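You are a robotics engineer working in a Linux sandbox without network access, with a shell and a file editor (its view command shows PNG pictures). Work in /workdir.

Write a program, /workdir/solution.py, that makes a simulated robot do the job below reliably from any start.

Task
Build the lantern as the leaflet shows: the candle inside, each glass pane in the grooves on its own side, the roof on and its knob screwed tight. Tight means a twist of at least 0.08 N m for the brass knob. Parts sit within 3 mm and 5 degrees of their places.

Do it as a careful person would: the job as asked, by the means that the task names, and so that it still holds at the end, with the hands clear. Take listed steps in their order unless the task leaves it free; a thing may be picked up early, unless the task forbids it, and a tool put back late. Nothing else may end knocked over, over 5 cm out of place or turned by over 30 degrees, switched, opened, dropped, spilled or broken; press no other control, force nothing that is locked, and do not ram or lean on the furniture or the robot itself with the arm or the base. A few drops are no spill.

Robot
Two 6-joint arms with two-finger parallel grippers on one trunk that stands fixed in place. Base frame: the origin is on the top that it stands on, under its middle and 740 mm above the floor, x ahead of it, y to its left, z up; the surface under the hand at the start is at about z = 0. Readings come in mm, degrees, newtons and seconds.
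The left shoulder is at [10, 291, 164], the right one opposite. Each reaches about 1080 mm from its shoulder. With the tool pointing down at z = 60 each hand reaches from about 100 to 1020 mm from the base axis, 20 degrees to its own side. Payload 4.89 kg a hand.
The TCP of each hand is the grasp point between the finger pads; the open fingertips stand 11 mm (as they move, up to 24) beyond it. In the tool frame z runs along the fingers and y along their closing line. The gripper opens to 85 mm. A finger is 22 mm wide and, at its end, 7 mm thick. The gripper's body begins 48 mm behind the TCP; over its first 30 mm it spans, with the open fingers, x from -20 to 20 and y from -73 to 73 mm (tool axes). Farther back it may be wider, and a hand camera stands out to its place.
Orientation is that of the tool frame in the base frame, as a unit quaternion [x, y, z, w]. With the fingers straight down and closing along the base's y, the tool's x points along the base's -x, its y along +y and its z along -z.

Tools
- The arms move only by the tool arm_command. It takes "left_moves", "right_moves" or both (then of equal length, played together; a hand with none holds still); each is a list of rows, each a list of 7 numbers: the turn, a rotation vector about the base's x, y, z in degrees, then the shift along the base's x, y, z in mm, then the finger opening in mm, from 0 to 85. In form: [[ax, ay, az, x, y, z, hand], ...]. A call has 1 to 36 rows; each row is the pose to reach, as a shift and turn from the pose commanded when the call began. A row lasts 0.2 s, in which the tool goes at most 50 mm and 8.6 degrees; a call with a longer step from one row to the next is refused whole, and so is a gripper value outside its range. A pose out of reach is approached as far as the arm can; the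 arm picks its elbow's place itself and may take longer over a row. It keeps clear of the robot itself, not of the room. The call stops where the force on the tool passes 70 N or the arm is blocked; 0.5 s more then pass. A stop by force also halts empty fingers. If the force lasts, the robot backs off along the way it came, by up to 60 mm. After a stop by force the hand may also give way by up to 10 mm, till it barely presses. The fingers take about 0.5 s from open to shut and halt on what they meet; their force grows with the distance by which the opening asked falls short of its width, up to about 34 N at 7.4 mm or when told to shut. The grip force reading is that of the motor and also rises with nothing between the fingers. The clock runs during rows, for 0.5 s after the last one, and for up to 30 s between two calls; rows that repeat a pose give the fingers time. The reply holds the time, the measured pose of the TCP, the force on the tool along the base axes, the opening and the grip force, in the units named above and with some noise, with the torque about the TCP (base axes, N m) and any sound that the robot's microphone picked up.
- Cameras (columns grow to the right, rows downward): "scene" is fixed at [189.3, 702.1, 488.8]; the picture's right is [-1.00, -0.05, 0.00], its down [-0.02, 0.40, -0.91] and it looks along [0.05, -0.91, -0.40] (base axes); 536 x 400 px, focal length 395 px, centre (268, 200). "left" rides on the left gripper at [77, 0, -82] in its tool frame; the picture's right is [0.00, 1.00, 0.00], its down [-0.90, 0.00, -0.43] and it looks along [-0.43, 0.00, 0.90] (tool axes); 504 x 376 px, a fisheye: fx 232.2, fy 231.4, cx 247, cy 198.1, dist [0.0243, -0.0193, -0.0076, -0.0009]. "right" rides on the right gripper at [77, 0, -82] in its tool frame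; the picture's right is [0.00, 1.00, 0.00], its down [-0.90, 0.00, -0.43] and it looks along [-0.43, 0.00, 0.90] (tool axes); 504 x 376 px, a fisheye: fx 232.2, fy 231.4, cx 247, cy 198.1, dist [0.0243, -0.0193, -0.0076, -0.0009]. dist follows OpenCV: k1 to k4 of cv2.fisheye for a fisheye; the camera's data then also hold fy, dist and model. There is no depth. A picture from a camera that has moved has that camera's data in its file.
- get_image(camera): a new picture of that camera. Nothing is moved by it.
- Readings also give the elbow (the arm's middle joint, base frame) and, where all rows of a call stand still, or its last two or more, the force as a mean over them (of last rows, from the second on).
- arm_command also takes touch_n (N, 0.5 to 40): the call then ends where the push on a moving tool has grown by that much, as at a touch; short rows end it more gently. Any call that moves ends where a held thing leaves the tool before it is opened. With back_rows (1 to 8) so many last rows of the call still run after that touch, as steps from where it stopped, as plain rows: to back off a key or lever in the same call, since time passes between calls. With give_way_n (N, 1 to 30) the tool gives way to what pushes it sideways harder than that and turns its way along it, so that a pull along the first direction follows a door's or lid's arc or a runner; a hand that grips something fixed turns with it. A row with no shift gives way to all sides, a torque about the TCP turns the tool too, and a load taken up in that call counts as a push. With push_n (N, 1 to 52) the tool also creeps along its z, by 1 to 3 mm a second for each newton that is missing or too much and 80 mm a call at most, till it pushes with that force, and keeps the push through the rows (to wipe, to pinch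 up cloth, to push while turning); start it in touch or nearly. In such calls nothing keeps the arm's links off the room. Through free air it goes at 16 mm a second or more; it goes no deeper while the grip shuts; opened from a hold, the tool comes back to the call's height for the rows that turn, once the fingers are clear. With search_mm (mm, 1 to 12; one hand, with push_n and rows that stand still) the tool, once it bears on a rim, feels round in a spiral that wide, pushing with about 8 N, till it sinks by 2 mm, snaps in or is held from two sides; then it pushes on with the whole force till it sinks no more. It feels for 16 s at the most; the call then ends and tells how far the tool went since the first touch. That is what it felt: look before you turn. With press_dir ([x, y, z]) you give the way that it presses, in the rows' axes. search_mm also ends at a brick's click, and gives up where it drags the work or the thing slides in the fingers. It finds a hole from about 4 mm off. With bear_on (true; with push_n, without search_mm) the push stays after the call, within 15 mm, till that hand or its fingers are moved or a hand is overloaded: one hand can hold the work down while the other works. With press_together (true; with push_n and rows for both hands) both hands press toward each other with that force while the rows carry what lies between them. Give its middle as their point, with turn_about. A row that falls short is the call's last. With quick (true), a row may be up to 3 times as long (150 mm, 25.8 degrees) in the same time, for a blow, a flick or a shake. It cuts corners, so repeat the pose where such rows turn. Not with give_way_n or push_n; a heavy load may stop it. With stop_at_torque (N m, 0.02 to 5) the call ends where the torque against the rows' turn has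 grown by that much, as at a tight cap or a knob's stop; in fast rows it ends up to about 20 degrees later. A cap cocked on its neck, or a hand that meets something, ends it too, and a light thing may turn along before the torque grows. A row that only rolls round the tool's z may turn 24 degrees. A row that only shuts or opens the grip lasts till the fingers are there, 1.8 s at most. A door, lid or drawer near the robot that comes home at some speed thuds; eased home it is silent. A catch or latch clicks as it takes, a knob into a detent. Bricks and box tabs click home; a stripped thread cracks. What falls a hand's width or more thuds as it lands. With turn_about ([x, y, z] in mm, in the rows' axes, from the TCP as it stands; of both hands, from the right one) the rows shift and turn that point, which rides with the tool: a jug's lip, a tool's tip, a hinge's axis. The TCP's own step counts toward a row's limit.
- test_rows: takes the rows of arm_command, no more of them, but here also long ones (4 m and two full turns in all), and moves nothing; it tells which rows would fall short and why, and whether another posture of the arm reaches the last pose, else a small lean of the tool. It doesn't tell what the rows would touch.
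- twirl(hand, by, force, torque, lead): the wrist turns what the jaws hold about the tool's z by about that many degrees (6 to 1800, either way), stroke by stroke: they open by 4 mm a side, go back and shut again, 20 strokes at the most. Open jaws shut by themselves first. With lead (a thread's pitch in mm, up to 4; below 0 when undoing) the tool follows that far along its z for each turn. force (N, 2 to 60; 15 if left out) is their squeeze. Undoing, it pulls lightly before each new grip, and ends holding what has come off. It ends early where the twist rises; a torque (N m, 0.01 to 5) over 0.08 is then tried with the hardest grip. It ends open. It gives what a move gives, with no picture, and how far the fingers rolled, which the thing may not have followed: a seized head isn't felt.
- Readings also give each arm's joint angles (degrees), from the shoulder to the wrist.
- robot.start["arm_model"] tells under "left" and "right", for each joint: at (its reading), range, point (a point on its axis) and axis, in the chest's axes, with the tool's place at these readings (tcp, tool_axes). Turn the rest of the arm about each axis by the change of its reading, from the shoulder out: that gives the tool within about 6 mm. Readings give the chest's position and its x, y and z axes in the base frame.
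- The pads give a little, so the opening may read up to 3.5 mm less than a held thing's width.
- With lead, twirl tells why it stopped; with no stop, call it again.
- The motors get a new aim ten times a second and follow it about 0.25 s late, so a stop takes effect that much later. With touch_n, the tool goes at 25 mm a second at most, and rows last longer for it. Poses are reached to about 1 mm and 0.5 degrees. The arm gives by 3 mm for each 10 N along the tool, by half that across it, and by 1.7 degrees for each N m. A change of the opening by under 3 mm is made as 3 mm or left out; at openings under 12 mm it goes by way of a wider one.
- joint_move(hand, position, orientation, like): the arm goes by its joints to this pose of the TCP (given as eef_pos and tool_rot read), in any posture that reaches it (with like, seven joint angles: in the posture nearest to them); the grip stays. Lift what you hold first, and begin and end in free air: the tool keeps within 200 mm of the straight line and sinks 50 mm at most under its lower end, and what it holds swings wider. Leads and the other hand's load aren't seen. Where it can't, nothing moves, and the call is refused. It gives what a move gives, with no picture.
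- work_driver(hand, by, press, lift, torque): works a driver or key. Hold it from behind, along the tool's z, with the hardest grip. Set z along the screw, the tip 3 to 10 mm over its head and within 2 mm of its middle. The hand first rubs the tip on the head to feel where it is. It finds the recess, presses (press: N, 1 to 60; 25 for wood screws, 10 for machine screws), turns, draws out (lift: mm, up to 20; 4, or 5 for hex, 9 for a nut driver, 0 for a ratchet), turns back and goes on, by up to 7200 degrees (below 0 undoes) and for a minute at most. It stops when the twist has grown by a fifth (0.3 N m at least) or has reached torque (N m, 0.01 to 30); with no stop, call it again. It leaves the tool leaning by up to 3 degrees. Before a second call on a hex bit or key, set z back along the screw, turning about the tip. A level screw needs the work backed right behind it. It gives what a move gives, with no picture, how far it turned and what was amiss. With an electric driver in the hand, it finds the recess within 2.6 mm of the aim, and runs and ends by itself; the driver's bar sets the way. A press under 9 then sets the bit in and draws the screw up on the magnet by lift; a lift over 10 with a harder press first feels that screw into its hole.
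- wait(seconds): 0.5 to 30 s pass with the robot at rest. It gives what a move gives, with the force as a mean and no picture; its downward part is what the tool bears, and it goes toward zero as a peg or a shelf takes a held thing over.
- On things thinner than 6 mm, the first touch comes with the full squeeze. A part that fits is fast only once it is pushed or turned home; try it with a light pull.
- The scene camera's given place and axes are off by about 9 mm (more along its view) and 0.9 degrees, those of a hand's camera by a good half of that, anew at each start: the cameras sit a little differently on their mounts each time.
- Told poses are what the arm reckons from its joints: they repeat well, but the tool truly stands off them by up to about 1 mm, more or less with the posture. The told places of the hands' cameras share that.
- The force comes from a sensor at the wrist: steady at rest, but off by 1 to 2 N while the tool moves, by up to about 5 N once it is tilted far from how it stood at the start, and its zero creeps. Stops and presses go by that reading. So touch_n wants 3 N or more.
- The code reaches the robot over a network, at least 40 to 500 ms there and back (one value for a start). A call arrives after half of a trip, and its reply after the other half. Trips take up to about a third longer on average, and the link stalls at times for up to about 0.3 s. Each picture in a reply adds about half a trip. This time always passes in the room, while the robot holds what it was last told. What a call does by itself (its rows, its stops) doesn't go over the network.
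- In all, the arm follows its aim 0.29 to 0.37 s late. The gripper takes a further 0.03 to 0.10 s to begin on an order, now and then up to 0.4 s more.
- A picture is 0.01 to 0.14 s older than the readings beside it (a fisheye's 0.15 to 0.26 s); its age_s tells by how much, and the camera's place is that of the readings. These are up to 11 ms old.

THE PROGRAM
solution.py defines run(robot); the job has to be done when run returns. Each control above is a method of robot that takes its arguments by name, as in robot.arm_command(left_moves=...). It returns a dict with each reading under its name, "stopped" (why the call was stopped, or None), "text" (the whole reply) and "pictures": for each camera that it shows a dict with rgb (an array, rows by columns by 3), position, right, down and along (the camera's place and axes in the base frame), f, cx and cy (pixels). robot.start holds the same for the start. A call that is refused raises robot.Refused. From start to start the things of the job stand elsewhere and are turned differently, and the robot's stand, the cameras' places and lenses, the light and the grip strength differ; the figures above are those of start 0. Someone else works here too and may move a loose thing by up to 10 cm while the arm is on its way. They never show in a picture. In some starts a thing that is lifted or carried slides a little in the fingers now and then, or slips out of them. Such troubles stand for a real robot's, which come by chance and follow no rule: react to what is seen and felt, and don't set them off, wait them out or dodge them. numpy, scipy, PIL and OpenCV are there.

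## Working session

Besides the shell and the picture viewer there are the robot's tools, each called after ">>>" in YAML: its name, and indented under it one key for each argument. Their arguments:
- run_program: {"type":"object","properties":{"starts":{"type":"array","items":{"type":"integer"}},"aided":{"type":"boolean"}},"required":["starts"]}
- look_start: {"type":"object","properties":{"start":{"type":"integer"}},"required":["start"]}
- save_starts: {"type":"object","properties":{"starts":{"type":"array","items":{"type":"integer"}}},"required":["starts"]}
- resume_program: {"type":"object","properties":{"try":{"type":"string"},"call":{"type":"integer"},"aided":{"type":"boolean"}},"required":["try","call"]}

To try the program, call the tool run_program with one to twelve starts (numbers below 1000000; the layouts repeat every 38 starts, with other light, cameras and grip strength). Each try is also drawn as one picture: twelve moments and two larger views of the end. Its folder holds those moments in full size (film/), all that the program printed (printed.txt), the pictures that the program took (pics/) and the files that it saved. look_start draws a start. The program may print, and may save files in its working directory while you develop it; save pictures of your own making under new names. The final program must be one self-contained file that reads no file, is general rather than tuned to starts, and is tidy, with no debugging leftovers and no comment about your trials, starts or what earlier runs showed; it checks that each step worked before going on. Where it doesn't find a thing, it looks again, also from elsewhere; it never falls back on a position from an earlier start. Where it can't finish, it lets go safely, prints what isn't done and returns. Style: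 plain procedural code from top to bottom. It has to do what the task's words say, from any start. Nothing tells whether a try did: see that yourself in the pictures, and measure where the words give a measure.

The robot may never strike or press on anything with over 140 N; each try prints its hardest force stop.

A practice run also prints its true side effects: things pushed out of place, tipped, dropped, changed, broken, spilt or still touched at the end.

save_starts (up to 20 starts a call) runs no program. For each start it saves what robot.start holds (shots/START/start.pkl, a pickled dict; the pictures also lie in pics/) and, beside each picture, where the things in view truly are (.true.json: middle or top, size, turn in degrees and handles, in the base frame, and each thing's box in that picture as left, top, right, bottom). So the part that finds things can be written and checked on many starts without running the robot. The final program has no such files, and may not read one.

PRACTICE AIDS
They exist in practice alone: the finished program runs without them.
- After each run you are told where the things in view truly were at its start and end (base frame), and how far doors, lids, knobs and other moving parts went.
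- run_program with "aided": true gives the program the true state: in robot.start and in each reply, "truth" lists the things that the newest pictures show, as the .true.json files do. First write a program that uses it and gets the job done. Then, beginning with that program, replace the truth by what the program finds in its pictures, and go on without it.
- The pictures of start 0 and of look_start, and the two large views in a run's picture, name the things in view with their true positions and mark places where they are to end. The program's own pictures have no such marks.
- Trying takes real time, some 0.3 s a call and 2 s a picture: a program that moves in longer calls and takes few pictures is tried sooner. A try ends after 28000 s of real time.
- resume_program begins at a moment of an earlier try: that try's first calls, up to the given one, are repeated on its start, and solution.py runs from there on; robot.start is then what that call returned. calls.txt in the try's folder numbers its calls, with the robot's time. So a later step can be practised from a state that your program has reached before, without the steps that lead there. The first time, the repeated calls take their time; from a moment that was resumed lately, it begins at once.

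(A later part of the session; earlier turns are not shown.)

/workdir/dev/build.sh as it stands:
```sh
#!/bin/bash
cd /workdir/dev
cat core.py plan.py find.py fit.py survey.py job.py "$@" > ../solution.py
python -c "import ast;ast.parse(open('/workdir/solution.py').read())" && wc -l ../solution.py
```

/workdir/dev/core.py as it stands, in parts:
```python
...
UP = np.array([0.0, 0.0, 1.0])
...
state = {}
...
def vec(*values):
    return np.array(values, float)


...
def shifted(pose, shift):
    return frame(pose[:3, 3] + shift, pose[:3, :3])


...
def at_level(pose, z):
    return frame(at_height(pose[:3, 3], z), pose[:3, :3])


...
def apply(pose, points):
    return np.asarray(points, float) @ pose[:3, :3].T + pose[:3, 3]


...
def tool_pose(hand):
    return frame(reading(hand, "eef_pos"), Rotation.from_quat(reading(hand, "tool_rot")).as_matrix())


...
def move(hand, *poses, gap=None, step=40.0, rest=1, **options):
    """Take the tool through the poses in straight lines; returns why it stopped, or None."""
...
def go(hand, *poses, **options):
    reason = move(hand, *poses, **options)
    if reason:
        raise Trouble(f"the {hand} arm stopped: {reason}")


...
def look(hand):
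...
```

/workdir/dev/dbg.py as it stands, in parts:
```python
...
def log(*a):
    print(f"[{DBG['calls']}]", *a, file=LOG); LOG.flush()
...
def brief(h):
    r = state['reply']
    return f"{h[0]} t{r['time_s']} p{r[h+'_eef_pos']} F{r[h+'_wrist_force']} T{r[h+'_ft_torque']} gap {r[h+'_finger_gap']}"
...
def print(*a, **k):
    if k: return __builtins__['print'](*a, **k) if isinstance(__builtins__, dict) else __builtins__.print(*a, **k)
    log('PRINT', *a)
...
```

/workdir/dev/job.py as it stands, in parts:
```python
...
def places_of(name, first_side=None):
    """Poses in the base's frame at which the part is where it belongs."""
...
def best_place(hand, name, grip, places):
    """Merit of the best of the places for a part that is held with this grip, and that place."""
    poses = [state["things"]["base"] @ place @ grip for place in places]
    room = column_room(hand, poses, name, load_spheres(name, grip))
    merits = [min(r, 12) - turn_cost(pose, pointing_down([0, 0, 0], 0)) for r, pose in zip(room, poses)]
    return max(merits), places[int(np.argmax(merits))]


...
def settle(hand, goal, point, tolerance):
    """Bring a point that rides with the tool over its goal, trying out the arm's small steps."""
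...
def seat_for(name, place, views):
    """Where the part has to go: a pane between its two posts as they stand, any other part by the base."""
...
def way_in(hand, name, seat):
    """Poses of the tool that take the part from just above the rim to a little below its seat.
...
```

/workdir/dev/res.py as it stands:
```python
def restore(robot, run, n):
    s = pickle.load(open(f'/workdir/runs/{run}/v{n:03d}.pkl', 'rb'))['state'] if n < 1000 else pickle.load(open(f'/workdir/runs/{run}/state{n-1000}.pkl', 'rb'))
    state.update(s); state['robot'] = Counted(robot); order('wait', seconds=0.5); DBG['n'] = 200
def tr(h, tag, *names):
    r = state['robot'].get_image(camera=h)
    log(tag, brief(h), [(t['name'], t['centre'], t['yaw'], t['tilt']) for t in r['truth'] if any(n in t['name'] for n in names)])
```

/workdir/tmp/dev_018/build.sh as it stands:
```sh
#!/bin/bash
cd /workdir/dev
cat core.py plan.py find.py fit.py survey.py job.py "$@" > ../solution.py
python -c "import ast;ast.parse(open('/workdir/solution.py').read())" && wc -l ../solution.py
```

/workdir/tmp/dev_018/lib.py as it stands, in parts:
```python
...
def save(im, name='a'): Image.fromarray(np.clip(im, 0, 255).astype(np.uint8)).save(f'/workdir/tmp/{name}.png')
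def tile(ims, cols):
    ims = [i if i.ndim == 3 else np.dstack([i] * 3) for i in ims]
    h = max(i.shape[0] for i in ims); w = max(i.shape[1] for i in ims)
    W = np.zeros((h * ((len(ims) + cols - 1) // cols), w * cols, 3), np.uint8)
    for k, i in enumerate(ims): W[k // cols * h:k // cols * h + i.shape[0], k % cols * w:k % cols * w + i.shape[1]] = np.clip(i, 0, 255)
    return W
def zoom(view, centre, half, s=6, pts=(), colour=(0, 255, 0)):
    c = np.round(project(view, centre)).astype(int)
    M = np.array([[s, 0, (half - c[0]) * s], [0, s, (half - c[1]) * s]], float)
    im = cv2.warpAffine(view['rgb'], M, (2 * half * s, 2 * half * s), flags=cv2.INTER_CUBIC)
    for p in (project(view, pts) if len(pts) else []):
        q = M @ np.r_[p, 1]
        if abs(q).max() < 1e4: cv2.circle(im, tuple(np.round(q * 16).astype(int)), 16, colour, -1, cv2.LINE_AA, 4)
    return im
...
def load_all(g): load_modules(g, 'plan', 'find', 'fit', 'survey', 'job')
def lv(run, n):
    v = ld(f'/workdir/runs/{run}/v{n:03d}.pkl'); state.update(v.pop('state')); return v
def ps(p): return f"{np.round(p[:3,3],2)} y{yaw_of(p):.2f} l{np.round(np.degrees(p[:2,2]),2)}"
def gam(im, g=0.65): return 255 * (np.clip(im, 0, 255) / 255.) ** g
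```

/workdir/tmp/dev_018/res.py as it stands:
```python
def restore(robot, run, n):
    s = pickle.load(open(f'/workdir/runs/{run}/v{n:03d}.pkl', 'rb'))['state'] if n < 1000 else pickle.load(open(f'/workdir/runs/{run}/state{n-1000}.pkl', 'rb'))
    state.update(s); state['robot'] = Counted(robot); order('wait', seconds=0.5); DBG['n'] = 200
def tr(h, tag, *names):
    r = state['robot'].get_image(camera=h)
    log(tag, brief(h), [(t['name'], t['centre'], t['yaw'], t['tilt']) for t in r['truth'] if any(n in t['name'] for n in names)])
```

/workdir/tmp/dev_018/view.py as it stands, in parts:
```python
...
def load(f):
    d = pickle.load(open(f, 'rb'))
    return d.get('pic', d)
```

View /workdir/tmp/a.png

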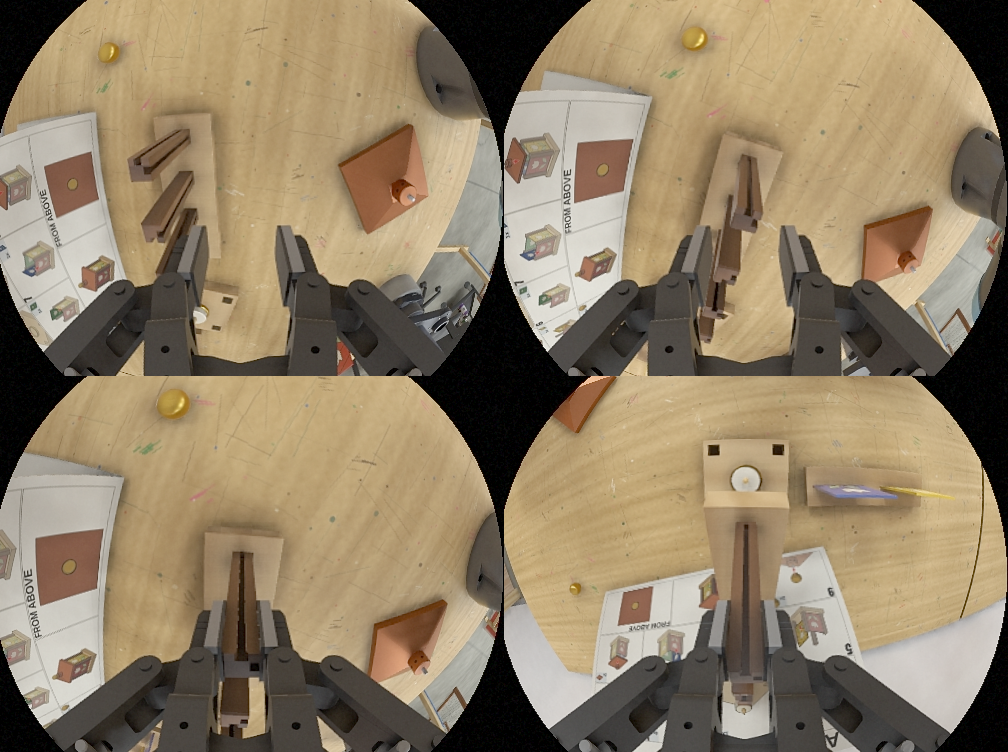

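```bash
cd /workdir && sed -n '/TAKE post 2/,/TAKE post 3/p' runs/023_start57/log.txt | cut -c1-190 | tail -n +6;  sed -n '/TAKE red/,/STOCK/p' runs/023_start57/log.txt | cut -c1-190 | head -42
```

```text
[153]   ends post 2 v33 d[0.  0.1] pitch 0.0 | err [-0.5  1.3  0.1] yaw 1.0 tilt 0
[153]   fit post 2 v[33] s0 q[0.81] d[ 0.   -0.42 -0.  ] r[-0.01 -0.   -0.07] [324.7  -84.67   6.09] y93.89 l[0.16 0.02] | err [-0.1  1.3  0.1] yaw 0.9 tilt 0
[154] PUT left grip [  0.26   0.41 118.01] y0.07 l[0.   0.01]
[158]   ends post 2 v34 d[ 0.2 -0.3] pitch -0.3 | err [ 0.3 -0.1 -0.4] yaw 0.5 tilt 0
[158]   fit post 2 v[34] s0 q[0.95] d[-0.    0.09  0.  ] r[0.06 0.   0.  ] [169.03 166.86 163.6 ] y179.50 l[-0.69  0.04] | err [ 0.3 -0.1 -0.4] yaw 0.5 tilt 0
[158]   fit base v[34] s4 q[0.89] d[ 0.06 -0.32  0.  ] r[ 0.    0.   -0.17] [107.49 166.8    0.  ] y-0.64 l[0. 0.] | err [ 0.5 -0.2 -0. ] yaw 0.4 tilt 0
[162]   ends post 2 v35 d[-0.  -0.6] pitch 3.1 | err [-2.2  0.2 -0.7] yaw 0.5 tilt 0
[162]   fit post 2 v[35] s0 q[0.54] d[ 0.  -0.1  0. ] r[ 0.04  0.   -0.01] [146.24 197.11  86.35] y179.48 l[3.17 0.2 ] | err [-2.2  0.3 -0.7] yaw 0.5 tilt 0
[162]   fit base v[35] s1.0 q[0.9] d[0.04 0.21 0.  ] r[ 0.    0.   -0.01] [107.53 167.01   0.  ] y-0.65 l[0. 0.] | err [ 0.5  0.  -0. ] yaw 0.4 tilt 0
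[171]   peck post 2 off [-1.   0.1] -> above 17.2 l t275.1 p[152.1, 210.9, 140.1] F[-0.7, -0.4, 1.8] T[0.1, -0.06, 0.0] gap 15.8
[180]   peck post 2 off [ 0.1 -0.3] -> above 17.1 l t287.0 p[150.8, 210.5, 140.0] F[-0.2, 0.1, 1.8] T[0.03, -0.01, 0.01] gap 15.8
[189]   peck post 2 off [-2.4 -0.2] -> above 17.2 l t298.9 p[153.5, 210.6, 140.1] F[-0.1, 0.1, 1.4] T[0.03, 0.02, 0.0] gap 15.8
[193]   peck post 2 off [-1.4  1.4] -> above 17.1 l t305.0 p[152.6, 213.0, 140.0] F[-0.3, -0.3, 1.3] T[0.04, -0.05, 0.0] gap 15.8
[196]   peck post 2 off [-0.7 -1.3] -> above 16.9 l t310.0 p[151.8, 210.0, 139.8] F[-0.2, 0.0, 1.7] T[0.06, 0.01, 0.0] gap 15.8
[202]   peck post 2 off [3.  0.5] -> above 17.0 l t318.5 p[148.4, 210.5, 139.9] F[-0.8, 0.5, 1.8] T[-0.04, -0.09, 0.0] gap 15.8
[211]   peck post 2 off [-4.3  0.1] -> above 17.3 l t330.3 p[155.7, 211.7, 140.2] F[-0.1, 0.1, 1.7] T[0.0, 0.01, 0.01] gap 15.8
[220]   peck post 2 off [-1.8  0.1] -> above 17.2 l t342.2 p[152.4, 210.3, 140.1] F[0.2, 0.6, 1.7] T[-0.06, 0.06, 0.0] gap 15.8
[225]   ends post 2 v36 d[-0.   0.6] pitch -3.1 | err [ 0.1  0.3 -0.3] yaw -0.8 tilt 3
[225]   fit post 2 v[36] s0 q[0.93] d[-0.    0.31 -0.  ] r[0.09 0.   0.03] [173.52 166.93 164.77] y179.25 l[-2.99  0.18] | err [ 0.1  0.1 -0.3] yaw -0.7 tilt 3
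[225]   fit base v[36] s4 q[0.89] d[ 0.07 -0.3   0.  ] r[0.   0.   0.16] [107.6  166.71   0.  ] y-0.49 l[0. 0.] | err [ 0.6 -0.3 -0. ] yaw 0.5 tilt 0
[229]   ends post 2 v37 d[-0.  0.] pitch 0.1 | err [ 0.   0.2 -0.1] yaw -0.7 tilt 0
[229]   fit post 2 v[37] s0 q[0.8] d[-0.  0. -0.] r[0.   0.   0.03] [151.94 198.11  86.89] y179.28 l[0.07 0.04] | err [ 0.   0.2 -0.1] yaw -0.7 tilt 0
[229]   fit base v[37] s1.0 q[0.84] d[0.09 0.38 0.  ] r[ 0.    0.   -0.26] [107.69 167.09   0.  ] y-0.74 l[0. 0.] | err [ 0.7  0.1 -0. ] yaw 0.3 tilt 0
[238]   peck post 2 off [ 0.2 -0.1] -> above 0.1 l t367.1 p[153.0, 211.0, 122.4] F[-1.0, -0.5, 1.7] T[0.08, -0.11, 0.0] gap 15.8
[242]   fit post 2 v[38] s2 q[0.88] d[ 0.47 -0.01  0.  ] r[0.  0.  0.5] [152.81 211.52   4.  ] y179.76 l[0. 0.] | err [-0.2  0.5 -0. ] yaw -0.2 tilt 0
[242] TAKE post 3 cpu 45
[307] TAKE red cpu 49
[313]   found red score 0.74 moved 1.0 q0.85 [228.25 266.5    5.98] y89.50 l[1.1  0.01] | err [ 0.3 -0.5 -0. ] yaw -1.5 tilt 2
[313]   fit red v[51] s2 q[0.85] d[ 0.02 -0.06  0.  ] r[ 1.06  0.   -0.  ] [228.31 266.52   5.98] y89.49 l[ 1.06 -0.01] | err [ 0.3 -0.5 -0. ] yaw -1.5 tilt 2
[317]   fit red v[51, 52] s2 q[0.84 0.63] d[ 0.07 -0.32  0.  ] r[-0.08 -0.   -0.06] [228.63 266.59   5.97] y89.43 l[ 0.98 -0.01] | err [ 0.5 -0.4 -0. ] yaw -1.6 tilt 2
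[322]   ends red v53 d[ 0.  -0.1] pitch -0.0 | err [ 0.2 -0.3 -0.1] yaw -0.3 tilt 0
[322]   fit red v[53] s0 q[0.64] d[0.   0.11 0.  ] r[ 0.09 -0.   -0.41] [229.99 266.74   5.88] y89.29 l[ 0.21 -0.09] | err [ 0.2 -0.3 -0.1] yaw -0.7 tilt 0
[323] PUT right grip [ -0.28   0.05 101.92] y0.41 l[ 0.1  -0.09]
[327]   ends red v54 d[-0.2  0. ] pitch -0.0 | err [0.1 0.  0.1] yaw -0.9 tilt 0
[327]   fit red v[54] s0 q[0.68] d[ 0.01 -1.16  0.  ] r[-0.4  -0.    0.19] [167.14 168.14 162.09] y179.29 l[-0.01 -0.35] | err [0.1 0.8 0.1] yaw -0.7 tilt 0
[327]   fit base v[54] s4 q[0.82] d[ 0.65 -0.05  0.  ] r[0.   0.   0.02] [108.   167.07   0.  ] y-0.78 l[0. 0.] | err [ 0.   0.1 -0. ] yaw 0.2 tilt 0
[331]   ends red v55 d[ 0. -0.] pitch -0.0 | err [ 0.8  0.6 -0.1] yaw -0.7 tilt 1
[331]   fit red v[55] s0 q[0.71] d[ 0.   -0.33 -0.  ] r[-0.16 -0.    0.24] [107.98 135.7  163.87] y179.53 l[-0.14  0.09] | err [ 0.8  0.8 -0.1] yaw -0.5 tilt 1
[331]   fit base v[55] s1.0 q[0.91] d[-0.25 -0.47  0.  ] r[0.   0.   0.04] [107.75 166.6    0.  ] y-0.74 l[0. 0.] | err [-0.2 -0.4 -0. ] yaw 0.3 tilt 0
[331]   fit post 3 v[55] s0.3 q[0.94] d[0.12 0.06 0.  ] r[-0.18 -0.04 -0.03] [152.11 121.14   4.  ] y89.23 l[-0.18 -0.04] | err [-0.1  0.1 -0. ] yaw 0.2 tilt 0
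[331]   fit post 4 v[55] s0.3 q[0.92] d[-0.1   0.12  0.  ] r[-0.03  0.08 -0.29] [ 62.08 122.31   4.  ] y-1.03 l[0.08 0.02] | err [ 0.2  0.3 -0. ] yaw -0.0 tilt 0
[341]   peck red off [ 0.9 -0.6] -> above 22.1 r t525.8 p[106.6, 120.7, 146.0] F[-0.4, -0.4, -3.0] T[0.1, -0.01, 0.02] gap 2.9
[343]   ends red v56 d[0. 0.] pitch -0.2 | err [ 0.4  0.3 -0.5] yaw 0.0 tilt 1
[343]   fit red v[56] s0 q[0.75] d[-0.   -0.29 -0.  ] r[-0.05 -0.    0.18] [106.64 121.55  44.47] y179.21 l[-0.24  0.01] | err [ 0.4  0.6 -0.5] yaw 0.2 tilt 1
[347]   peck red off [ 0.4 -0.5] -> above 21.4 r t532.2 p[106.6, 120.5, 145.3] F[-0.4, -0.2, -0.6] T[0.03, -0.09, 0.0] gap 2.9
[356]   peck red off [14.2  0. ] -> above 115.8 r t548.5 p[115.8, 121.4, 239.1] F[-0.3, -0.6, 1.2] T[0.12, -0.06, 0.0] gap 2.9
[359]   peck red off [12.2 -0.3] -> above 115.9 r t553.1 p[117.9, 121.1, 239.2] F[-0.1, -0.5, 1.1] T[0.08, -0.03, 0.0] gap 2.9
[368]   peck red off [13.6 -0.3] -> above 116.0 r t564.7 p[117.8, 122.4, 239.3] F[-0.3, -0.5, 1.1] T[0.09, -0.04, 0.01] gap 2.9
[378]   peck red off [-0.8 -1.9] -> above 21.9 r t587.8 p[108.3, 119.4, 145.8] F[0.1, -0.3, -3.0] T[-0.02, -0.01, -0.01] gap 2.9
[380]   ends red v57 d[-0.2 -5.4] pitch -11.6 | err [ 8.4  1.5 -4.6] yaw 0.3 tilt 1
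[380]   fit red v[57] s0 q[0.48] d[-0.   -1.21 -0.01] r[-0.28  0.   -0.16] [126.24 121.52  41.44] y179.12 l[-11.52  -0.11] | err [ 8.4  2.4 -4.7] yaw 0.1 tilt 1
[383]   peck red off [ 5.  -0.9] -> above 19.7 r t593.5 p[109.5, 119.3, 148.6] F[-1.0, -0.4, -0.8] T[0.1, -0.06, 0.02] gap 2.9
[384] EXTRA arm_command {'heard': 'thud'}
[392]   peck red off [-3.6  0.7] -> above 110.8 r t609.6 p[114.6, 120.4, 239.5] F[0.0, -0.6, 1.2] T[0.11, -0.04, 0.0] gap 2.9
[401]   peck red off [-7.5  0.8] -> above 110.5 r t621.3 p[119.3, 122.2, 239.2] F[-0.3, -0.6, 1.3] T[0.11, -0.09, 0.0] gap 2.9
[410]   peck red off [-4.3  1.1] -> above 110.9 r t632.7 p[117.1, 121.2, 239.6] F[-0.2, -0.5, 1.1] T[0.1, -0.06, -0.01] gap 2.9
[415]   ends red v58 d[-0.2 -0.3] pitch 0.1 | err [ 7.8  1.6 -7.1] yaw 0.2 tilt 13
[415]   fit red v[58] s0 q[0.53] d[0.   0.73 0.01] r[ 0.19 -0.    0.03] [163.59 166.01 161.93] y179.23 l[0.22 0.07] | err [ 7.8  1.1 -7.1] yaw 0.2 tilt 13
[415]   fit base v[58] s4 q[0.08] d[-0.55 -1.88  0.  ] r[0.   0.   1.24] [107.18 164.73   0.  ] y0.50 l[0. 0.] | err [23.2  8.7 -0. ] yaw -5.5 tilt 0
[415] PRINT red: the base is not where it was
[415] STOCK r t637.6 p[167.9, 165.0, 269.1] F[-0.3, -0.6, -0.3] T[0.11, -0.05, -0.01] gap 2.9 red
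```

```bash
cd /workdir && sed -n '/TAKE green/,/STOCK/p' runs/023_start61/log.txt | cut -c1-190 | head -24; echo; sed -n '/TAKE yellow/,/TAKE green/p' runs/023_start59/log.txt | cut -c1-190 | tail -12;  sed -n '/TAKE blue/,/STOCK/p' runs/023_start59/log.txt | cut -c1-190 | tail -9
```

```text
[290] TAKE green cpu 51
[294]   found green score 0.82 moved 3.8 q0.82 [282.66 283.23   5.88] y77.05 l[-0.49  0.16] | err [ 0.2 -0.6 -0.1] yaw 0.1 tilt 0
[294]   fit green v[61] s2 q[0.83] d[ 0.07 -0.11  0.  ] r[-0.59 -0.   -0.01] [282.78 283.27   5.88] y77.04 l[-0.57  0.13] | err [ 0.2 -0.6 -0.1] yaw 0.0 tilt 0
[298]   fit green v[61, 62] s2 q[0.81 0.85] d[0.04 0.04 0.  ] r[ 0.09 -0.   -0.06] [282.75 283.32   5.88] y76.98 l[-0.49  0.11] | err [ 0.3 -0.6 -0.1] yaw -0.0 tilt 0
[303]   ends green v63 d[ 0.6 -0.1] pitch -0.0 | err [-0.2 -0.7 -0.2] yaw -0.3 tilt 0
[303]   fit green v[63] s0 q[0.59] d[ 0.  -0.2 -0. ] r[-0.01 -0.   -0.37] [280.63 283.47   5.77] y76.30 l[ 0.37 -0.24] | err [-0.  -0.8 -0.2] yaw -0.7 tilt 0
[304] PUT left grip [  0.43   0.19 102.13] y0.37 l[-0.09  0.01]
[308]   ends green v64 d[  0.  -12.3] pitch 8.1 | err [ -5.2  -0.3 -12.1] yaw -0.2 tilt 1
[308]   fit green v[64] s0 q[0.48] d[ 0.   -0.57 -0.  ] r[-0.08 -0.    0.03] [266.6    1.49 150.39] y-174.20 l[7.62 0.8 ] | err [ -5.2   0.2 -12.1] yaw -0.2 tilt 1
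[308]   fit base v[64] s4 q[0.84] d[-0.06  0.27  0.  ] r[0.   0.   0.28] [219.57  -4.12   0.  ] y6.23 l[0. 0.] | err [-0.4  0.9 -0. ] yaw 0.2 tilt 0
[312]   ends green v65 d[-0. -0.] pitch -0.2 | err [ -2.9   0.1 -12.1] yaw -0.0 tilt 9
[312]   fit green v[65] s0 q[0.4] d[ 0.   -0.26 -0.  ] r[0.04 0.   0.19] [216.54  27.29 163.86] y-173.86 l[-0.46  0.11] | err [ -2.9   0.4 -12.1] yaw 0.1 tilt 9
[312]   fit base v[65] s1.0 q[0.86] d[-0.15  0.23  0.  ] r[ 0.    0.   -0.22] [219.4  -3.9   0. ] y6.01 l[0. 0.] | err [-0.6  1.1 -0. ] yaw 0.0 tilt 0
[312]   fit post 1 v[65] s0.3 q[0.74] d[ 0.14 -0.    0.  ] r[-0.02  0.04  0.17] [169.95  35.99   4.  ] y-83.82 l[ 0.03 -0.03] | err [-0. -0. -0.] yaw 0.2 tilt 0
[312]   fit post 2 v[65] s0.3 q[0.99] d[0.24 0.05 0.  ] r[-0.11  0.25 -0.  ] [259.21  45.49   4.  ] y-173.99 l[-0.24 -0.14] | err [-1.1  0.3 -0. ] yaw 0.0 tilt 0
[322]   peck green off [-14.2   0.2] -> above 94.0 l t511.2 p[210.8, 39.3, 230.1] F[0.4, 0.2, 2.9] T[-0.04, 0.03, 0.01] gap 2.9
[324]   ends green v66 d[-0.2 -0.9] pitch 0.7 | err [ -4.4   0.6 -13.9] yaw -0.1 tilt 8
[324]   fit green v[66] s0 q[0.55] d[ 0.   -0.36 -0.  ] r[-0.09 -0.    0.51] [213.15  40.92 115.15] y-173.63 l[ 0.47 -0.07] | err [ -4.4   0.9 -13.9] yaw 0.4 tilt 8
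[327]   peck green off [-15.8  -1.1] -> above 92.8 l t516.4 p[212.0, 39.8, 229.8] F[-0.3, 0.2, 2.3] T[-0.01, -0.06, 0.04] gap 2.9
[337]   peck green off [-12.3   1.1] -> above 93.2 l t535.6 p[211.2, 39.0, 230.3] F[-0.2, 0.2, 2.7] T[-0.05, -0.01, -0.01] gap 2.9
[339]   ends green v67 d[ 0.2 -0.6] pitch 0.1 | err [ -3.9   0.4 -14.1] yaw 0.6 tilt 8
[339]   fit green v[67] s0 q[0.68] d[ 0.   -0.38 -0.  ] r[-0.06 -0.    0.57] [211.94  40.88 114.94] y-172.78 l[ 1.19 -0.15] | err [ -3.9   0.7 -14.1] yaw 1.2 tilt 8
[343]   peck green off [-15.6  -0.9] -> above 93.4 l t542.1 p[212.2, 38.6, 231.0] F[-0.2, 0.4, 2.6] T[-0.06, -0.02, -0.01] gap 2.9
[353]   peck green off [-13.2   0.4] -> above 93.2 l t561.2 p[213.1, 39.4, 230.9] F[0.1, 0.3, 3.0] T[-0.06, -0.01, 0.01] gap 2.9

[276]   fit base v[58] s4 q[0.83] d[ 0.27 -0.17  0.  ] r[ 0.    0.   -0.07] [425.06 -11.73   0.  ] y64.28 l[0. 0.] | err [ 0.1  0.3 -0. ] yaw 0.3 tilt 0
[280]   ends yellow v59 d[ 0.  -0.3] pitch 0.4 | err [ 0.  -1.1 -0.2] yaw -0.1 tilt 1
[280]   fit yellow v[59] s0 q[0.7] d[ 0.   -0.23 -0.  ] r[-0.05  0.   -0.26] [437.31  15.63 162.82] y-26.39 l[0.66 0.07] | err [-0.1 -1.3 -0.2] yaw -0.4 tilt 1
[280]   fit base v[59] s1.0 q[0.96] d[0.05 0.21 0.  ] r[ 0.    0.   -0.17] [424.89 -11.59   0.  ] y64.11 l[0. 0.] | err [-0.1  0.4 -0. ] yaw 0.1 tilt 0
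[280]   fit post 2 v[59] s0.3 q[0.97] d[0.25 0.08 0.  ] r[-0.15  0.08  0.1 ] [484.77   9.28   4.  ] y154.21 l[-0.14 -0.1 ] | err [-0.4  0.2 -0. ] yaw 0.2 tilt 0
[280]   fit post 3 v[59] s0.3 q[0.97] d[0.2  0.01 0.  ] r[ 0.02 -0.06  0.27] [403.98  48.36   4.  ] y-115.62 l[0.01 0.06] | err [-0.   0.4 -0. ] yaw 0.4 tilt 0
[290]   peck yellow off [ 0.7 -0.5] -> above 21.7 l t469.5 p[443.1, 29.9, 146.2] F[-0.1, -0.9, -2.7] T[0.11, 0.09, 0.03] gap 2.9
[292]   ends yellow v60 d[0.2 0.6] pitch -8.1 | err [ 4.9 -3.6  0.1] yaw -0.4 tilt 0
[292]   fit yellow v[60] s0 q[0.33] d[ 0.   -0.24 -0.  ] r[-0.05  0.   -0.21] [455.52  22.77  45.61] y-26.58 l[-7.07  3.64] | err [ 4.9 -3.8  0.1] yaw -0.6 tilt 0
[300]   peck yellow off [ 0.3 -0.2] -> above 4.8 l t482.7 p[443.8, 29.2, 128.8] F[-0.8, -0.3, 0.7] T[0.08, -0.09, -0.01] gap 2.9
[304]   fit yellow v[61] s2 q[0.89] d[0.   0.27 0.  ] r[-0.51  0.   -0.28] [444.66  29.14  22.  ] y-26.17 l[0.22 0.46] | err [ 8.9 -5.4 -0. ] yaw -0.2 tilt 0
[304] TAKE green cpu 51
[349]   fit blue v[68, 69] s2 q[0.75 0.73] d[ 0.01  2.19 -0.  ] r[-0.42  0.   -4.26] [353.19 192.75   5.87] y60.39 l[-1.7   0.82] | err [ 0.6  0.5 -0.2] yaw 0.4 tilt 1
[355]   ends blue v70 d[ 0.  -0.1] pitch -0.0 | err [ 0.2  0.9 -0.2] yaw 0.3 tilt 0
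[355]   fit blue v[70] s0 q[0.95] d[-0.    0.19  0.  ] r[-0.07  0.   -0.09] [351.38 194.02   5.78] y60.17 l[-0.46 -0.02] | err [-0.1  1.  -0.2] yaw 0.2 tilt 0
[356] PUT left grip [ -0.27  -0.32 102.12] y-179.91 l[-0.1   0.07]
[360]   ends blue v71 d[-0.2 -0. ] pitch -0.0 | err [ 0.8 -0.2 -0. ] yaw 0.2 tilt 0
[360]   fit blue v[71] s0 q[0.67] d[-0.    0.01  0.  ] r[-0.04  0.   -0.07] [477.49 -32.38 161.98] y-24.85 l[0.31 0.3 ] | err [ 0.8 -0.1 -0. ] yaw 0.2 tilt 0
[360]   fit base v[71] s4 q[0.34] d[1.9  0.27 0.  ] r[ 0.    0.   -0.85] [423.63  -5.75   0.  ] y64.70 l[0. 0.] | err [ 6.6 -1.7 -0. ] yaw 0.7 tilt 0
[360] PRINT blue: the base is not where it was
[360] STOCK l t573.1 p[477.8, -32.2, 264.1] F[-0.3, -0.7, -0.1] T[0.1, -0.05, -0.01] gap 2.9 blue
```

```bash
cd /workdir && cat > dev/t.py <<'E'
from lib import *
load_all(globals())
ims=[]
for run,n in (('023_start57',55),('023_start57',56),('023_start59',59),('023_start59',60)):
    v=lv(run,n); ims.append(gam(v['rgb'])); b=state['things']['base'][:3,3]
    print(n,ps(v['tool']),[(t['name'][-4:],t['centre'],t['yaw'],t['tilt']) for t in v['truth'] if np.linalg.norm((t['centre']-b)[:2])<80])
save(tile(ims,2))
E
python dev/t.py; sed -n 332,348p runs/023_start57/calls.txt
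```

```text
55 [108.2 135.3 265.8] y179.51 l[ 0.04 -0.55] [('base', [108.0, 167.0, 15.0], -1.0, 0), ('post', [153.0, 211.0, 69.0], 180.0, 0), ('post', [62.0, 122.0, 69.0], -1.0, 0), ('post', [152.0, 121.0, 69.0], 89.0, 0), ('post', [63.0, 212.0, 69.0], -91.0, 0), ('ndle', [107.0, 166.0, 39.0], 168.0, 0), ('pane', [107.0, 135.0, 218.0], 0.0, 1)]
56 [106.7 120.8 146.4] y179.01 l[-0.01 -0.51] [('base', [108.0, 166.0, 15.0], 0.0, 1), ('post', [154.0, 211.0, 69.0], 180.0, 1), ('post', [60.0, 121.0, 71.0], 0.0, 3), ('post', [156.0, 121.0, 71.0], 90.0, 3), ('post', [64.0, 212.0, 69.0], -90.0, 1), ('ndle', [108.0, 165.0, 39.0], 169.0, 1), ('pane', [106.0, 121.0, 99.0], -1.0, 1)]
59 [437.6  16.8 265.3] y154.47 l[-0.37  0.35] [('base', [425.0, -12.0, 15.0], 154.0, 0), ('post', [485.0, 9.0, 69.0], 154.0, 0), ('post', [365.0, -33.0, 69.0], -26.0, 0), ('post', [404.0, 48.0, 69.0], -116.0, 0), ('post', [446.0, -72.0, 69.0], 64.0, 0), ('ndle', [424.0, -13.0, 39.0], -68.0, 0), ('pane', [465.0, -32.0, 76.0], 65.0, 0), ('pane', [438.0, 17.0, 217.0], 154.0, 1)]
60 [443.2  29.9 146.6] y154.50 l[0.09 0.3 ] [('base', [426.0, -12.0, 15.0], 154.0, 0), ('post', [488.0, 7.0, 70.0], 154.0, 3), ('post', [365.0, -33.0, 69.0], -26.0, 0), ('post', [402.0, 50.0, 70.0], -116.0, 3), ('post', [448.0, -73.0, 69.0], 64.0, 2), ('ndle', [425.0, -13.0, 39.0], -68.0, 0), ('pane', [468.0, -34.0, 76.0], 63.0, 3), ('pane', [444.0, 30.0, 99.0], 154.0, 0)]
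332 503.8 s arm_command
333 505.0 s arm_command
334 506.1 s arm_command
335 507.3 s arm_command
336 508.4 s arm_command
337 509.6 s arm_command
338 510.8 s arm_command
339 511.9 s arm_command
340 519.9 s arm_command
341 525.8 s arm_command
342 526.8 s wait
343 526.9 s get_image
344 528.2 s arm_command
345 529.4 s arm_command
346 530.5 s arm_command
347 532.2 s arm_command
348 537.9 s arm_command
```

View /workdir/tmp/a.png

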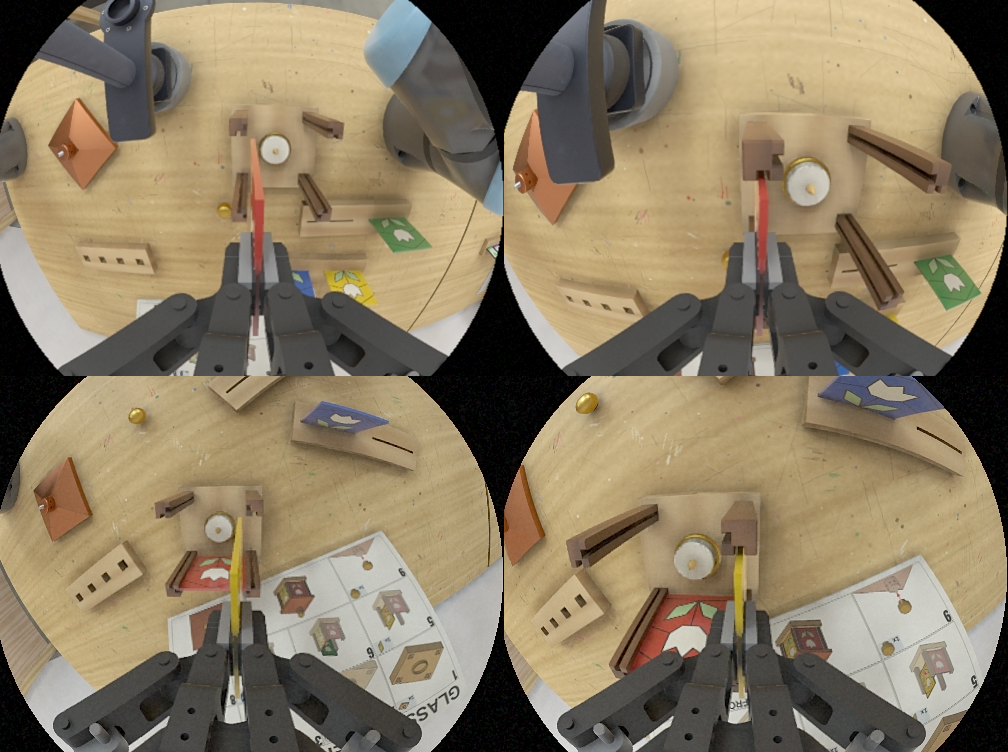

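```bash
cd /workdir
cat > dev/x.py <<'E'
def run(robot):
    try:
        restore(robot,'023_start57',55); h='right'; name='red'
        v=pickle.load(open('/workdir/runs/023_start57/v055.pkl','rb'))
        s=pickle.load(open('/workdir/runs/023_start57/v056.pkl','rb'))['state']
        state[h]['held']=s[h]['held']; state['things']=s['things']; held=state[h]['held']
        place=best_place(h,name,held['grip'],places_of(name))[1]
        v['load'][name]=v['tool']@np.linalg.inv(held['grip'])
        seat=seat_for(name,place,[v]); way=way_in(h,name,seat); log(ps(seat),len(way))
        go(h, at_level(way[0], state[h]['aim'][2,3]), rest=0)
        settle(h, way[0], np.linalg.inv(held['grip'])[:3, 3], 0.3)
        lag = (state[h]["aim"] - way[0])[:3, 3]
        for a,b in ((1,6),(6,10),(10,13),(13,17),(17,21),(21,23),(23,33),(33,40)):
            move(h, *[shifted(p, lag) for p in way[a:b]], rest=0, touch_n=5)
            part=tool_pose(h)@np.linalg.inv(held['grip']); loc=np.linalg.inv(seat)@part
            w=look(h)
            log(b,'corners',apply(loc,[[-41,0,0],[41,0,0]]).round(1).tolist(),[(t['centre'],t['yaw'],t['tilt']) for t in w['truth'] if abs(t['centre'][1]-122)<8 and t['centre'][0]<170])
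    except Exception: log(traceback.format_exc())
E
dev/build.sh dbg.py res.py x.py
```

```text
1330 ../solution.py
```

>>> resume_program:
  try: "023_start57"
  call: 331
  aided: true

```text
start 57: the program ran to its end; ended at 530 s after 28 calls; force stops 0; side effects: lantern red is still touched; picture: runs/024_start57/film.png
truly, at the start (base frame, mm): lantern base middle [107.0, 167.0, 15.0], turned -1.0 degrees; grooved post middle [324.0, -86.0, 71.0], turned 93.0 degrees; grooved post middle [326.0, -134.0, 71.0], turned -177.0 degrees; grooved post middle [328.0, -182.0, 71.0], turned 93.0 degrees; grooved post middle [331.0, -229.0, 71.0], turned -177.0 degrees; battery candle middle [252.0, 33.0, 17.0], turned 168.0 degrees; glass pane middle [229.0, 267.0, 60.0], turned -89.0 degrees; glass pane middle [348.0, 316.0, 60.0], turned -95.0 degrees; glass pane middle [228.0, 381.0, 60.0], turned -89.0 degrees; glass pane middle [341.0, 202.0, 60.0], turned -95.0 degrees; copper roof middle [88.0, -167.0, 32.0], turned -143.0 degrees; brass knob middle [211.0, 91.0, 13.0], turned 77.0 degrees; lantern leaflet middle [536.0, 75.0, 133.0], turned -82.0 degrees; pane holder middle [227.0, 324.0, 10.0], turned -89.0 degrees; post holder middle [327.0, -158.0, 11.0], turned -87.0 degrees; pane holder middle [344.0, 259.0, 10.0], turned -95.0 degrees
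truly, at the end (base frame, mm): lantern base middle [108.0, 167.0, 15.0], turned -1.0 degrees; grooved post middle [153.0, 211.0, 69.0], turned 180.0 degrees; grooved post middle [62.0, 122.0, 69.0], turned -1.0 degrees; grooved post middle [152.0, 120.0, 69.0], turned 89.0 degrees; grooved post middle [63.0, 212.0, 69.0], turned -91.0 degrees; battery candle middle [107.0, 166.0, 39.0], turned 168.0 degrees; glass pane middle [107.0, 121.0, 161.0], turned -1.0 degrees; glass pane middle [348.0, 316.0, 60.0], turned -95.0 degrees; glass pane middle [230.0, 381.0, 60.0], turned -90.0 degrees; glass pane middle [341.0, 202.0, 60.0], turned -95.0 degrees; copper roof middle [88.0, -167.0, 32.0], turned -143.0 degrees; brass knob middle [211.0, 91.0, 13.0], turned 77.0 degrees; pane holder middle [230.0, 324.0, 10.0], turned -90.0 degrees; pane holder middle [344.0, 259.0, 10.0], turned -95.0 degrees; post holder middle [328.0, -158.0, 11.0], turned -87.0 degrees; lantern leaflet middle [536.0, 75.0, 133.0], turned -82.0 degrees
```

```bash
cd /workdir && cut -c1-250 runs/024_start57/log.txt; cat > dev/t.py <<'E'
from lib import *
load_all(globals())
ims=[]
for n in range(201,209):
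    v=lv('024_start57',n); ims.append(gam(zoom(v,vec(70,122,134),30,5)))
save(tile(ims,4))
E
python dev/t.py
```

```text
[1]   fit post 3 v[55] s0.3 q[0.94] d[0.12 0.06 0.  ] r[-0.18 -0.04 -0.03] [152.11 121.14   4.  ] y89.23 l[-0.18 -0.04] | err [-0.1  0.1 -0. ] yaw 0.2 tilt 0
[1]   fit post 4 v[55] s0.3 q[0.92] d[-0.1   0.12  0.  ] r[-0.03  0.08 -0.29] [ 62.08 122.31   4.  ] y-1.03 l[0.08 0.02] | err [ 0.2  0.3 -0. ] yaw -0.0 tilt 0
[1] [106.98 121.71  22.  ] y179.16 l[0. 0.] 80
[7] 6 corners [[-39.3, 0.1, 111.4], [42.2, 0.0, 120.0]] [([62.0, 122.0, 69.0], -1.0, 0), ([152.0, 121.0, 69.0], 89.0, 0), ([111.0, 121.0, 192.0], -1.0, 6)]
[10] 10 corners [[-39.2, -0.2, 106.6], [42.3, -0.3, 115.2]] [([62.0, 122.0, 69.0], -1.0, 0), ([152.0, 121.0, 69.0], 89.0, 1), ([111.0, 121.0, 187.0], -1.0, 6)]
[13] 13 corners [[-42.7, 0.1, 107.0], [38.8, -0.0, 115.6]] [([62.0, 122.0, 69.0], -1.0, 0), ([153.0, 121.0, 69.0], 89.0, 1), ([114.0, 121.0, 187.0], -1.0, 6)]
[16] 17 corners [[-42.8, 0.8, 106.7], [39.0, 0.5, 112.1]] [([62.0, 122.0, 69.0], -1.0, 0), ([153.0, 120.0, 69.0], 89.0, 1), ([112.0, 120.0, 185.0], -1.0, 4)]
[19] 21 corners [[-43.0, 0.7, 106.6], [39.0, 0.5, 108.2]] [([62.0, 122.0, 69.0], -1.0, 1), ([153.0, 120.0, 69.0], 89.0, 1), ([109.0, 120.0, 184.0], -1.0, 1)]
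[22] 23 corners [[-42.7, 0.6, 106.7], [39.3, 0.4, 106.9]] [([62.0, 122.0, 69.0], -1.0, 1), ([153.0, 120.0, 69.0], 89.0, 1), ([108.0, 120.0, 183.0], -1.0, 0)]
[25] 33 corners [[-41.4, 0.2, 97.8], [40.6, -0.1, 98.0]] [([62.0, 122.0, 69.0], -1.0, 1), ([152.0, 120.0, 69.0], 89.0, 1), ([107.0, 120.0, 174.0], -1.0, 0)]
[28] 40 corners [[-41.2, 0.7, 84.8], [40.8, 0.4, 85.0]] [([62.0, 122.0, 69.0], -1.0, 1), ([152.0, 120.0, 69.0], 89.0, 1), ([107.0, 121.0, 161.0], -1.0, 0)]
```

View /workdir/tmp/a.png

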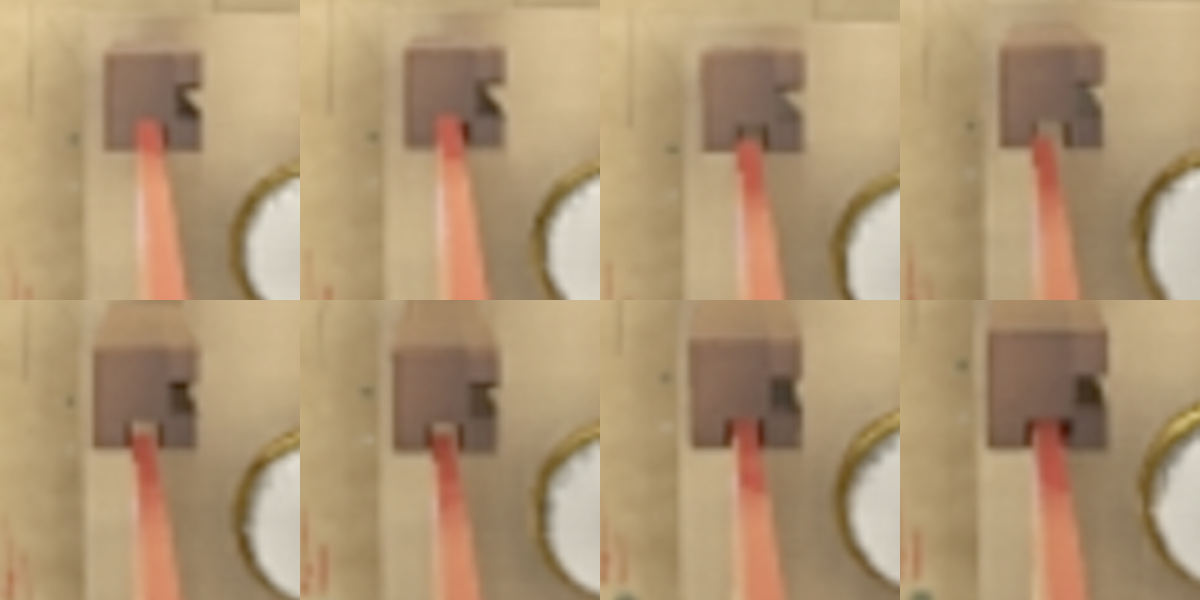

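```bash
cd /workdir && cat > dev/x.py <<'E'
def run(robot):
    try:
        restore(robot,'023_start57',56); h='right'; name='red'
        state[h]['aim']=tool_pose(h); start=state[h]['aim']; held=state[h]['held']
        for dz in (0,8,16,24,32,40,50):
            if dz: move(h, shifted(start,-dz*UP), step=3, rest=0, touch_n=5)
            w=look(h)
            log(dz,brief(h),[(t['centre'],t['yaw'],t['tilt']) for t in w['truth'] if abs(t['centre'][1]-122)<8 and t['centre'][0]<170])
    except Exception: log(traceback.format_exc())
E
dev/build.sh dbg.py res.py x.py
```

```text
1321 ../solution.py
```

>>> resume_program:
  try: "023_start57"
  call: 340
  aided: true

```text
start 57: the program ran to its end; ended at 538 s after 21 calls; force stops 0; side effects: lantern red is still touched; picture: runs/025_start57/film.png
truly, at the start (base frame, mm): lantern base middle [107.0, 167.0, 15.0], turned -1.0 degrees; grooved post middle [324.0, -86.0, 71.0], turned 93.0 degrees; grooved post middle [326.0, -134.0, 71.0], turned -177.0 degrees; grooved post middle [328.0, -182.0, 71.0], turned 93.0 degrees; grooved post middle [331.0, -229.0, 71.0], turned -177.0 degrees; battery candle middle [252.0, 33.0, 17.0], turned 168.0 degrees; glass pane middle [229.0, 267.0, 60.0], turned -89.0 degrees; glass pane middle [348.0, 316.0, 60.0], turned -95.0 degrees; glass pane middle [228.0, 381.0, 60.0], turned -89.0 degrees; glass pane middle [341.0, 202.0, 60.0], turned -95.0 degrees; copper roof middle [88.0, -167.0, 32.0], turned -143.0 degrees; brass knob middle [211.0, 91.0, 13.0], turned 77.0 degrees; lantern leaflet middle [536.0, 75.0, 133.0], turned -82.0 degrees; pane holder middle [227.0, 324.0, 10.0], turned -89.0 degrees; post holder middle [327.0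, -158.0, 11.0], turned -87.0 degrees; pane holder middle [344.0, 259.0, 10.0], turned -95.0 degrees
truly, at the end (base frame, mm): lantern base middle [108.0, 167.0, 15.0], turned 0.0 degrees; grooved post middle [154.0, 211.0, 69.0], turned 180.0 degrees; grooved post middle [61.0, 121.0, 69.0], turned 0.0 degrees; grooved post middle [155.0, 121.0, 69.0], turned 90.0 degrees; grooved post middle [63.0, 212.0, 69.0], turned -91.0 degrees; battery candle middle [108.0, 166.0, 39.0], turned 169.0 degrees; glass pane middle [106.0, 121.0, 120.0], turned -1.0 degrees; glass pane middle [348.0, 316.0, 60.0], turned -95.0 degrees; glass pane middle [230.0, 381.0, 60.0], turned -90.0 degrees; glass pane middle [341.0, 202.0, 60.0], turned -95.0 degrees; copper roof middle [88.0, -167.0, 32.0], turned -143.0 degrees; brass knob middle [211.0, 91.0, 13.0], turned 77.0 degrees; pane holder middle [230.0, 324.0, 10.0], turned -90.0 degrees; pane holder middle [344.0, 259.0, 10.0], turned -95.0 degrees; post holder middle [328.0, -158.0, 11.0], turned -87.0 degrees; lantern leaflet middle [536.0, 75.0, 133.0], turned -82.0 degrees
```

```bash
cd /workdir && cut -c1-250 runs/025_start57/log.txt; cat > dev/t.py <<'E'
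from lib import *
load_all(globals())
ims=[]
for n in range(201,208):
    v=lv('025_start57',n); ims.append(gam(zoom(v,vec(70,122,134),30,5)))
save(tile(ims,4))
E
python dev/t.py
```

```text
[3] 0 r t522.0 p[106.8, 121.4, 217.9] F[-0.1, 0.0, -0.4] T[0.01, -0.01, 0.01] gap 2.9 [([62.0, 122.0, 69.0], -1.0, 0), ([154.0, 121.0, 69.0], 89.0, 2), ([106.0, 121.0, 170.0], -1.0, 0)]
[6] 8 r t524.5 p[106.9, 121.3, 210.0] F[-0.1, -0.5, -0.3] T[0.08, 0.03, 0.03] gap 2.9 [([62.0, 122.0, 69.0], -1.0, 0), ([154.0, 121.0, 69.0], 89.0, 2), ([106.0, 121.0, 163.0], -1.0, 0)]
[9] 16 r t527.1 p[106.3, 121.1, 202.4] F[-0.4, -0.5, -0.5] T[0.08, -0.01, 0.02] gap 2.9 [([62.0, 122.0, 69.0], -1.0, 1), ([154.0, 121.0, 69.0], 89.0, 2), ([106.0, 121.0, 155.0], -1.0, 0)]
[12] 24 r t529.6 p[106.5, 121.3, 193.9] F[-0.6, 0.0, -0.6] T[0.01, 0.01, 0.0] gap 2.9 [([62.0, 122.0, 69.0], -1.0, 1), ([154.0, 121.0, 69.0], 89.0, 2), ([106.0, 121.0, 146.0], -1.0, 0)]
[15] 32 r t532.1 p[106.5, 121.2, 186.0] F[-0.7, -0.2, -0.1] T[0.05, 0.01, 0.02] gap 2.9 [([61.0, 122.0, 69.0], -1.0, 1), ([154.0, 121.0, 69.0], 89.0, 2), ([106.0, 121.0, 138.0], -1.0, 0)]
[18] 40 r t534.6 p[106.5, 120.9, 177.9] F[-0.9, -0.2, -0.4] T[0.06, 0.03, 0.01] gap 2.9 [([61.0, 122.0, 69.0], -1.0, 1), ([154.0, 121.0, 69.0], 89.0, 2), ([105.0, 121.0, 130.0], -1.0, 0)]
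[21] 50 r t537.4 p[106.7, 120.8, 167.8] F[-1.1, -0.2, -0.4] T[0.05, 0.02, 0.02] gap 2.9 [([61.0, 121.0, 69.0], 0.0, 2), ([155.0, 121.0, 69.0], 90.0, 2), ([106.0, 121.0, 120.0], -1.0, 0)]
```

```bash
cd /workdir && cat > dev/x.py <<'E'
def run(robot):
    try:
        restore(robot,'023_start57',56); h='right'; name='red'
        state[h]['aim']=tool_pose(h); start=state[h]['aim']; held=state[h]['held']
        for k,y in enumerate((0,-1,-2,-3,-1,0,1,2,3,0)):
            if k: move(h, shifted(start,vec(0,y,-k)), step=1, rest=0, touch_n=5)
            w=look(h)
            log(y,brief(h),[(t['centre'],t['yaw'],t['tilt']) for t in w['truth'] if abs(t['centre'][1]-122)<8 and t['centre'][0]<170])
    except Exception: log(traceback.format_exc())
E
dev/build.sh dbg.py res.py x.py
```

```text
1321 ../solution.py
```

>>> resume_program:
  try: "023_start57"
  call: 340
  aided: true

```text
start 57: the program ran to its end; ended at 544 s after 30 calls; force stops 0; side effects: lantern red is still touched; picture: runs/026_start57/film.png
truly, at the start (base frame, mm): lantern base middle [107.0, 167.0, 15.0], turned -1.0 degrees; grooved post middle [324.0, -86.0, 71.0], turned 93.0 degrees; grooved post middle [326.0, -134.0, 71.0], turned -177.0 degrees; grooved post middle [328.0, -182.0, 71.0], turned 93.0 degrees; grooved post middle [331.0, -229.0, 71.0], turned -177.0 degrees; battery candle middle [252.0, 33.0, 17.0], turned 168.0 degrees; glass pane middle [229.0, 267.0, 60.0], turned -89.0 degrees; glass pane middle [348.0, 316.0, 60.0], turned -95.0 degrees; glass pane middle [228.0, 381.0, 60.0], turned -89.0 degrees; glass pane middle [341.0, 202.0, 60.0], turned -95.0 degrees; copper roof middle [88.0, -167.0, 32.0], turned -143.0 degrees; brass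 knob middle [211.0, 91.0, 13.0], turned 77.0 degrees; lantern leaflet middle [536.0, 75.0, 133.0], turned -82.0 degrees; pane holder middle [227.0, 324.0, 10.0], turned -89.0 degrees; post holder middle [327.0, -158.0, 11.0], turned -87.0 degrees; pane holder middle [344.0, 259.0, 10.0], turned -95.0 degrees
truly, at the end (base frame, mm): lantern base middle [108.0, 167.0, 15.0], turned -1.0 degrees; grooved post middle [153.0, 211.0, 69.0], turned 180.0 degrees; grooved post middle [62.0, 122.0, 69.0], turned -1.0 degrees; grooved post middle [152.0, 121.0, 69.0], turned 89.0 degrees; grooved post middle [63.0, 212.0, 69.0], turned -91.0 degrees; battery candle middle [107.0, 166.0, 39.0], turned 168.0 degrees; glass pane middle [106.0, 121.0, 161.0], turned -1.0 degrees; glass pane middle [348.0, 316.0, 60.0], turned -95.0 degrees; glass pane middle [230.0, 381.0, 60.0], turned -90.0 degrees; glass pane middle [341.0, 202.0, 60.0], turned -95.0 degrees; copper roof middle [88.0, -167.0, 32.0], turned -143.0 degrees; brass knob middle [211.0, 91.0, 13.0], turned 77.0 degrees; pane holder middle [230.0, 324.0, 10.0], turned -90.0 degrees; pane holder middle [344.0, 259.0, 10.0], turned -95.0 degrees; post holder middle [328.0, -158.0, 11.0], turned -87.0 degrees; lantern leaflet middle [536.0, 75.0, 133.0], turned -82.0 degrees
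```

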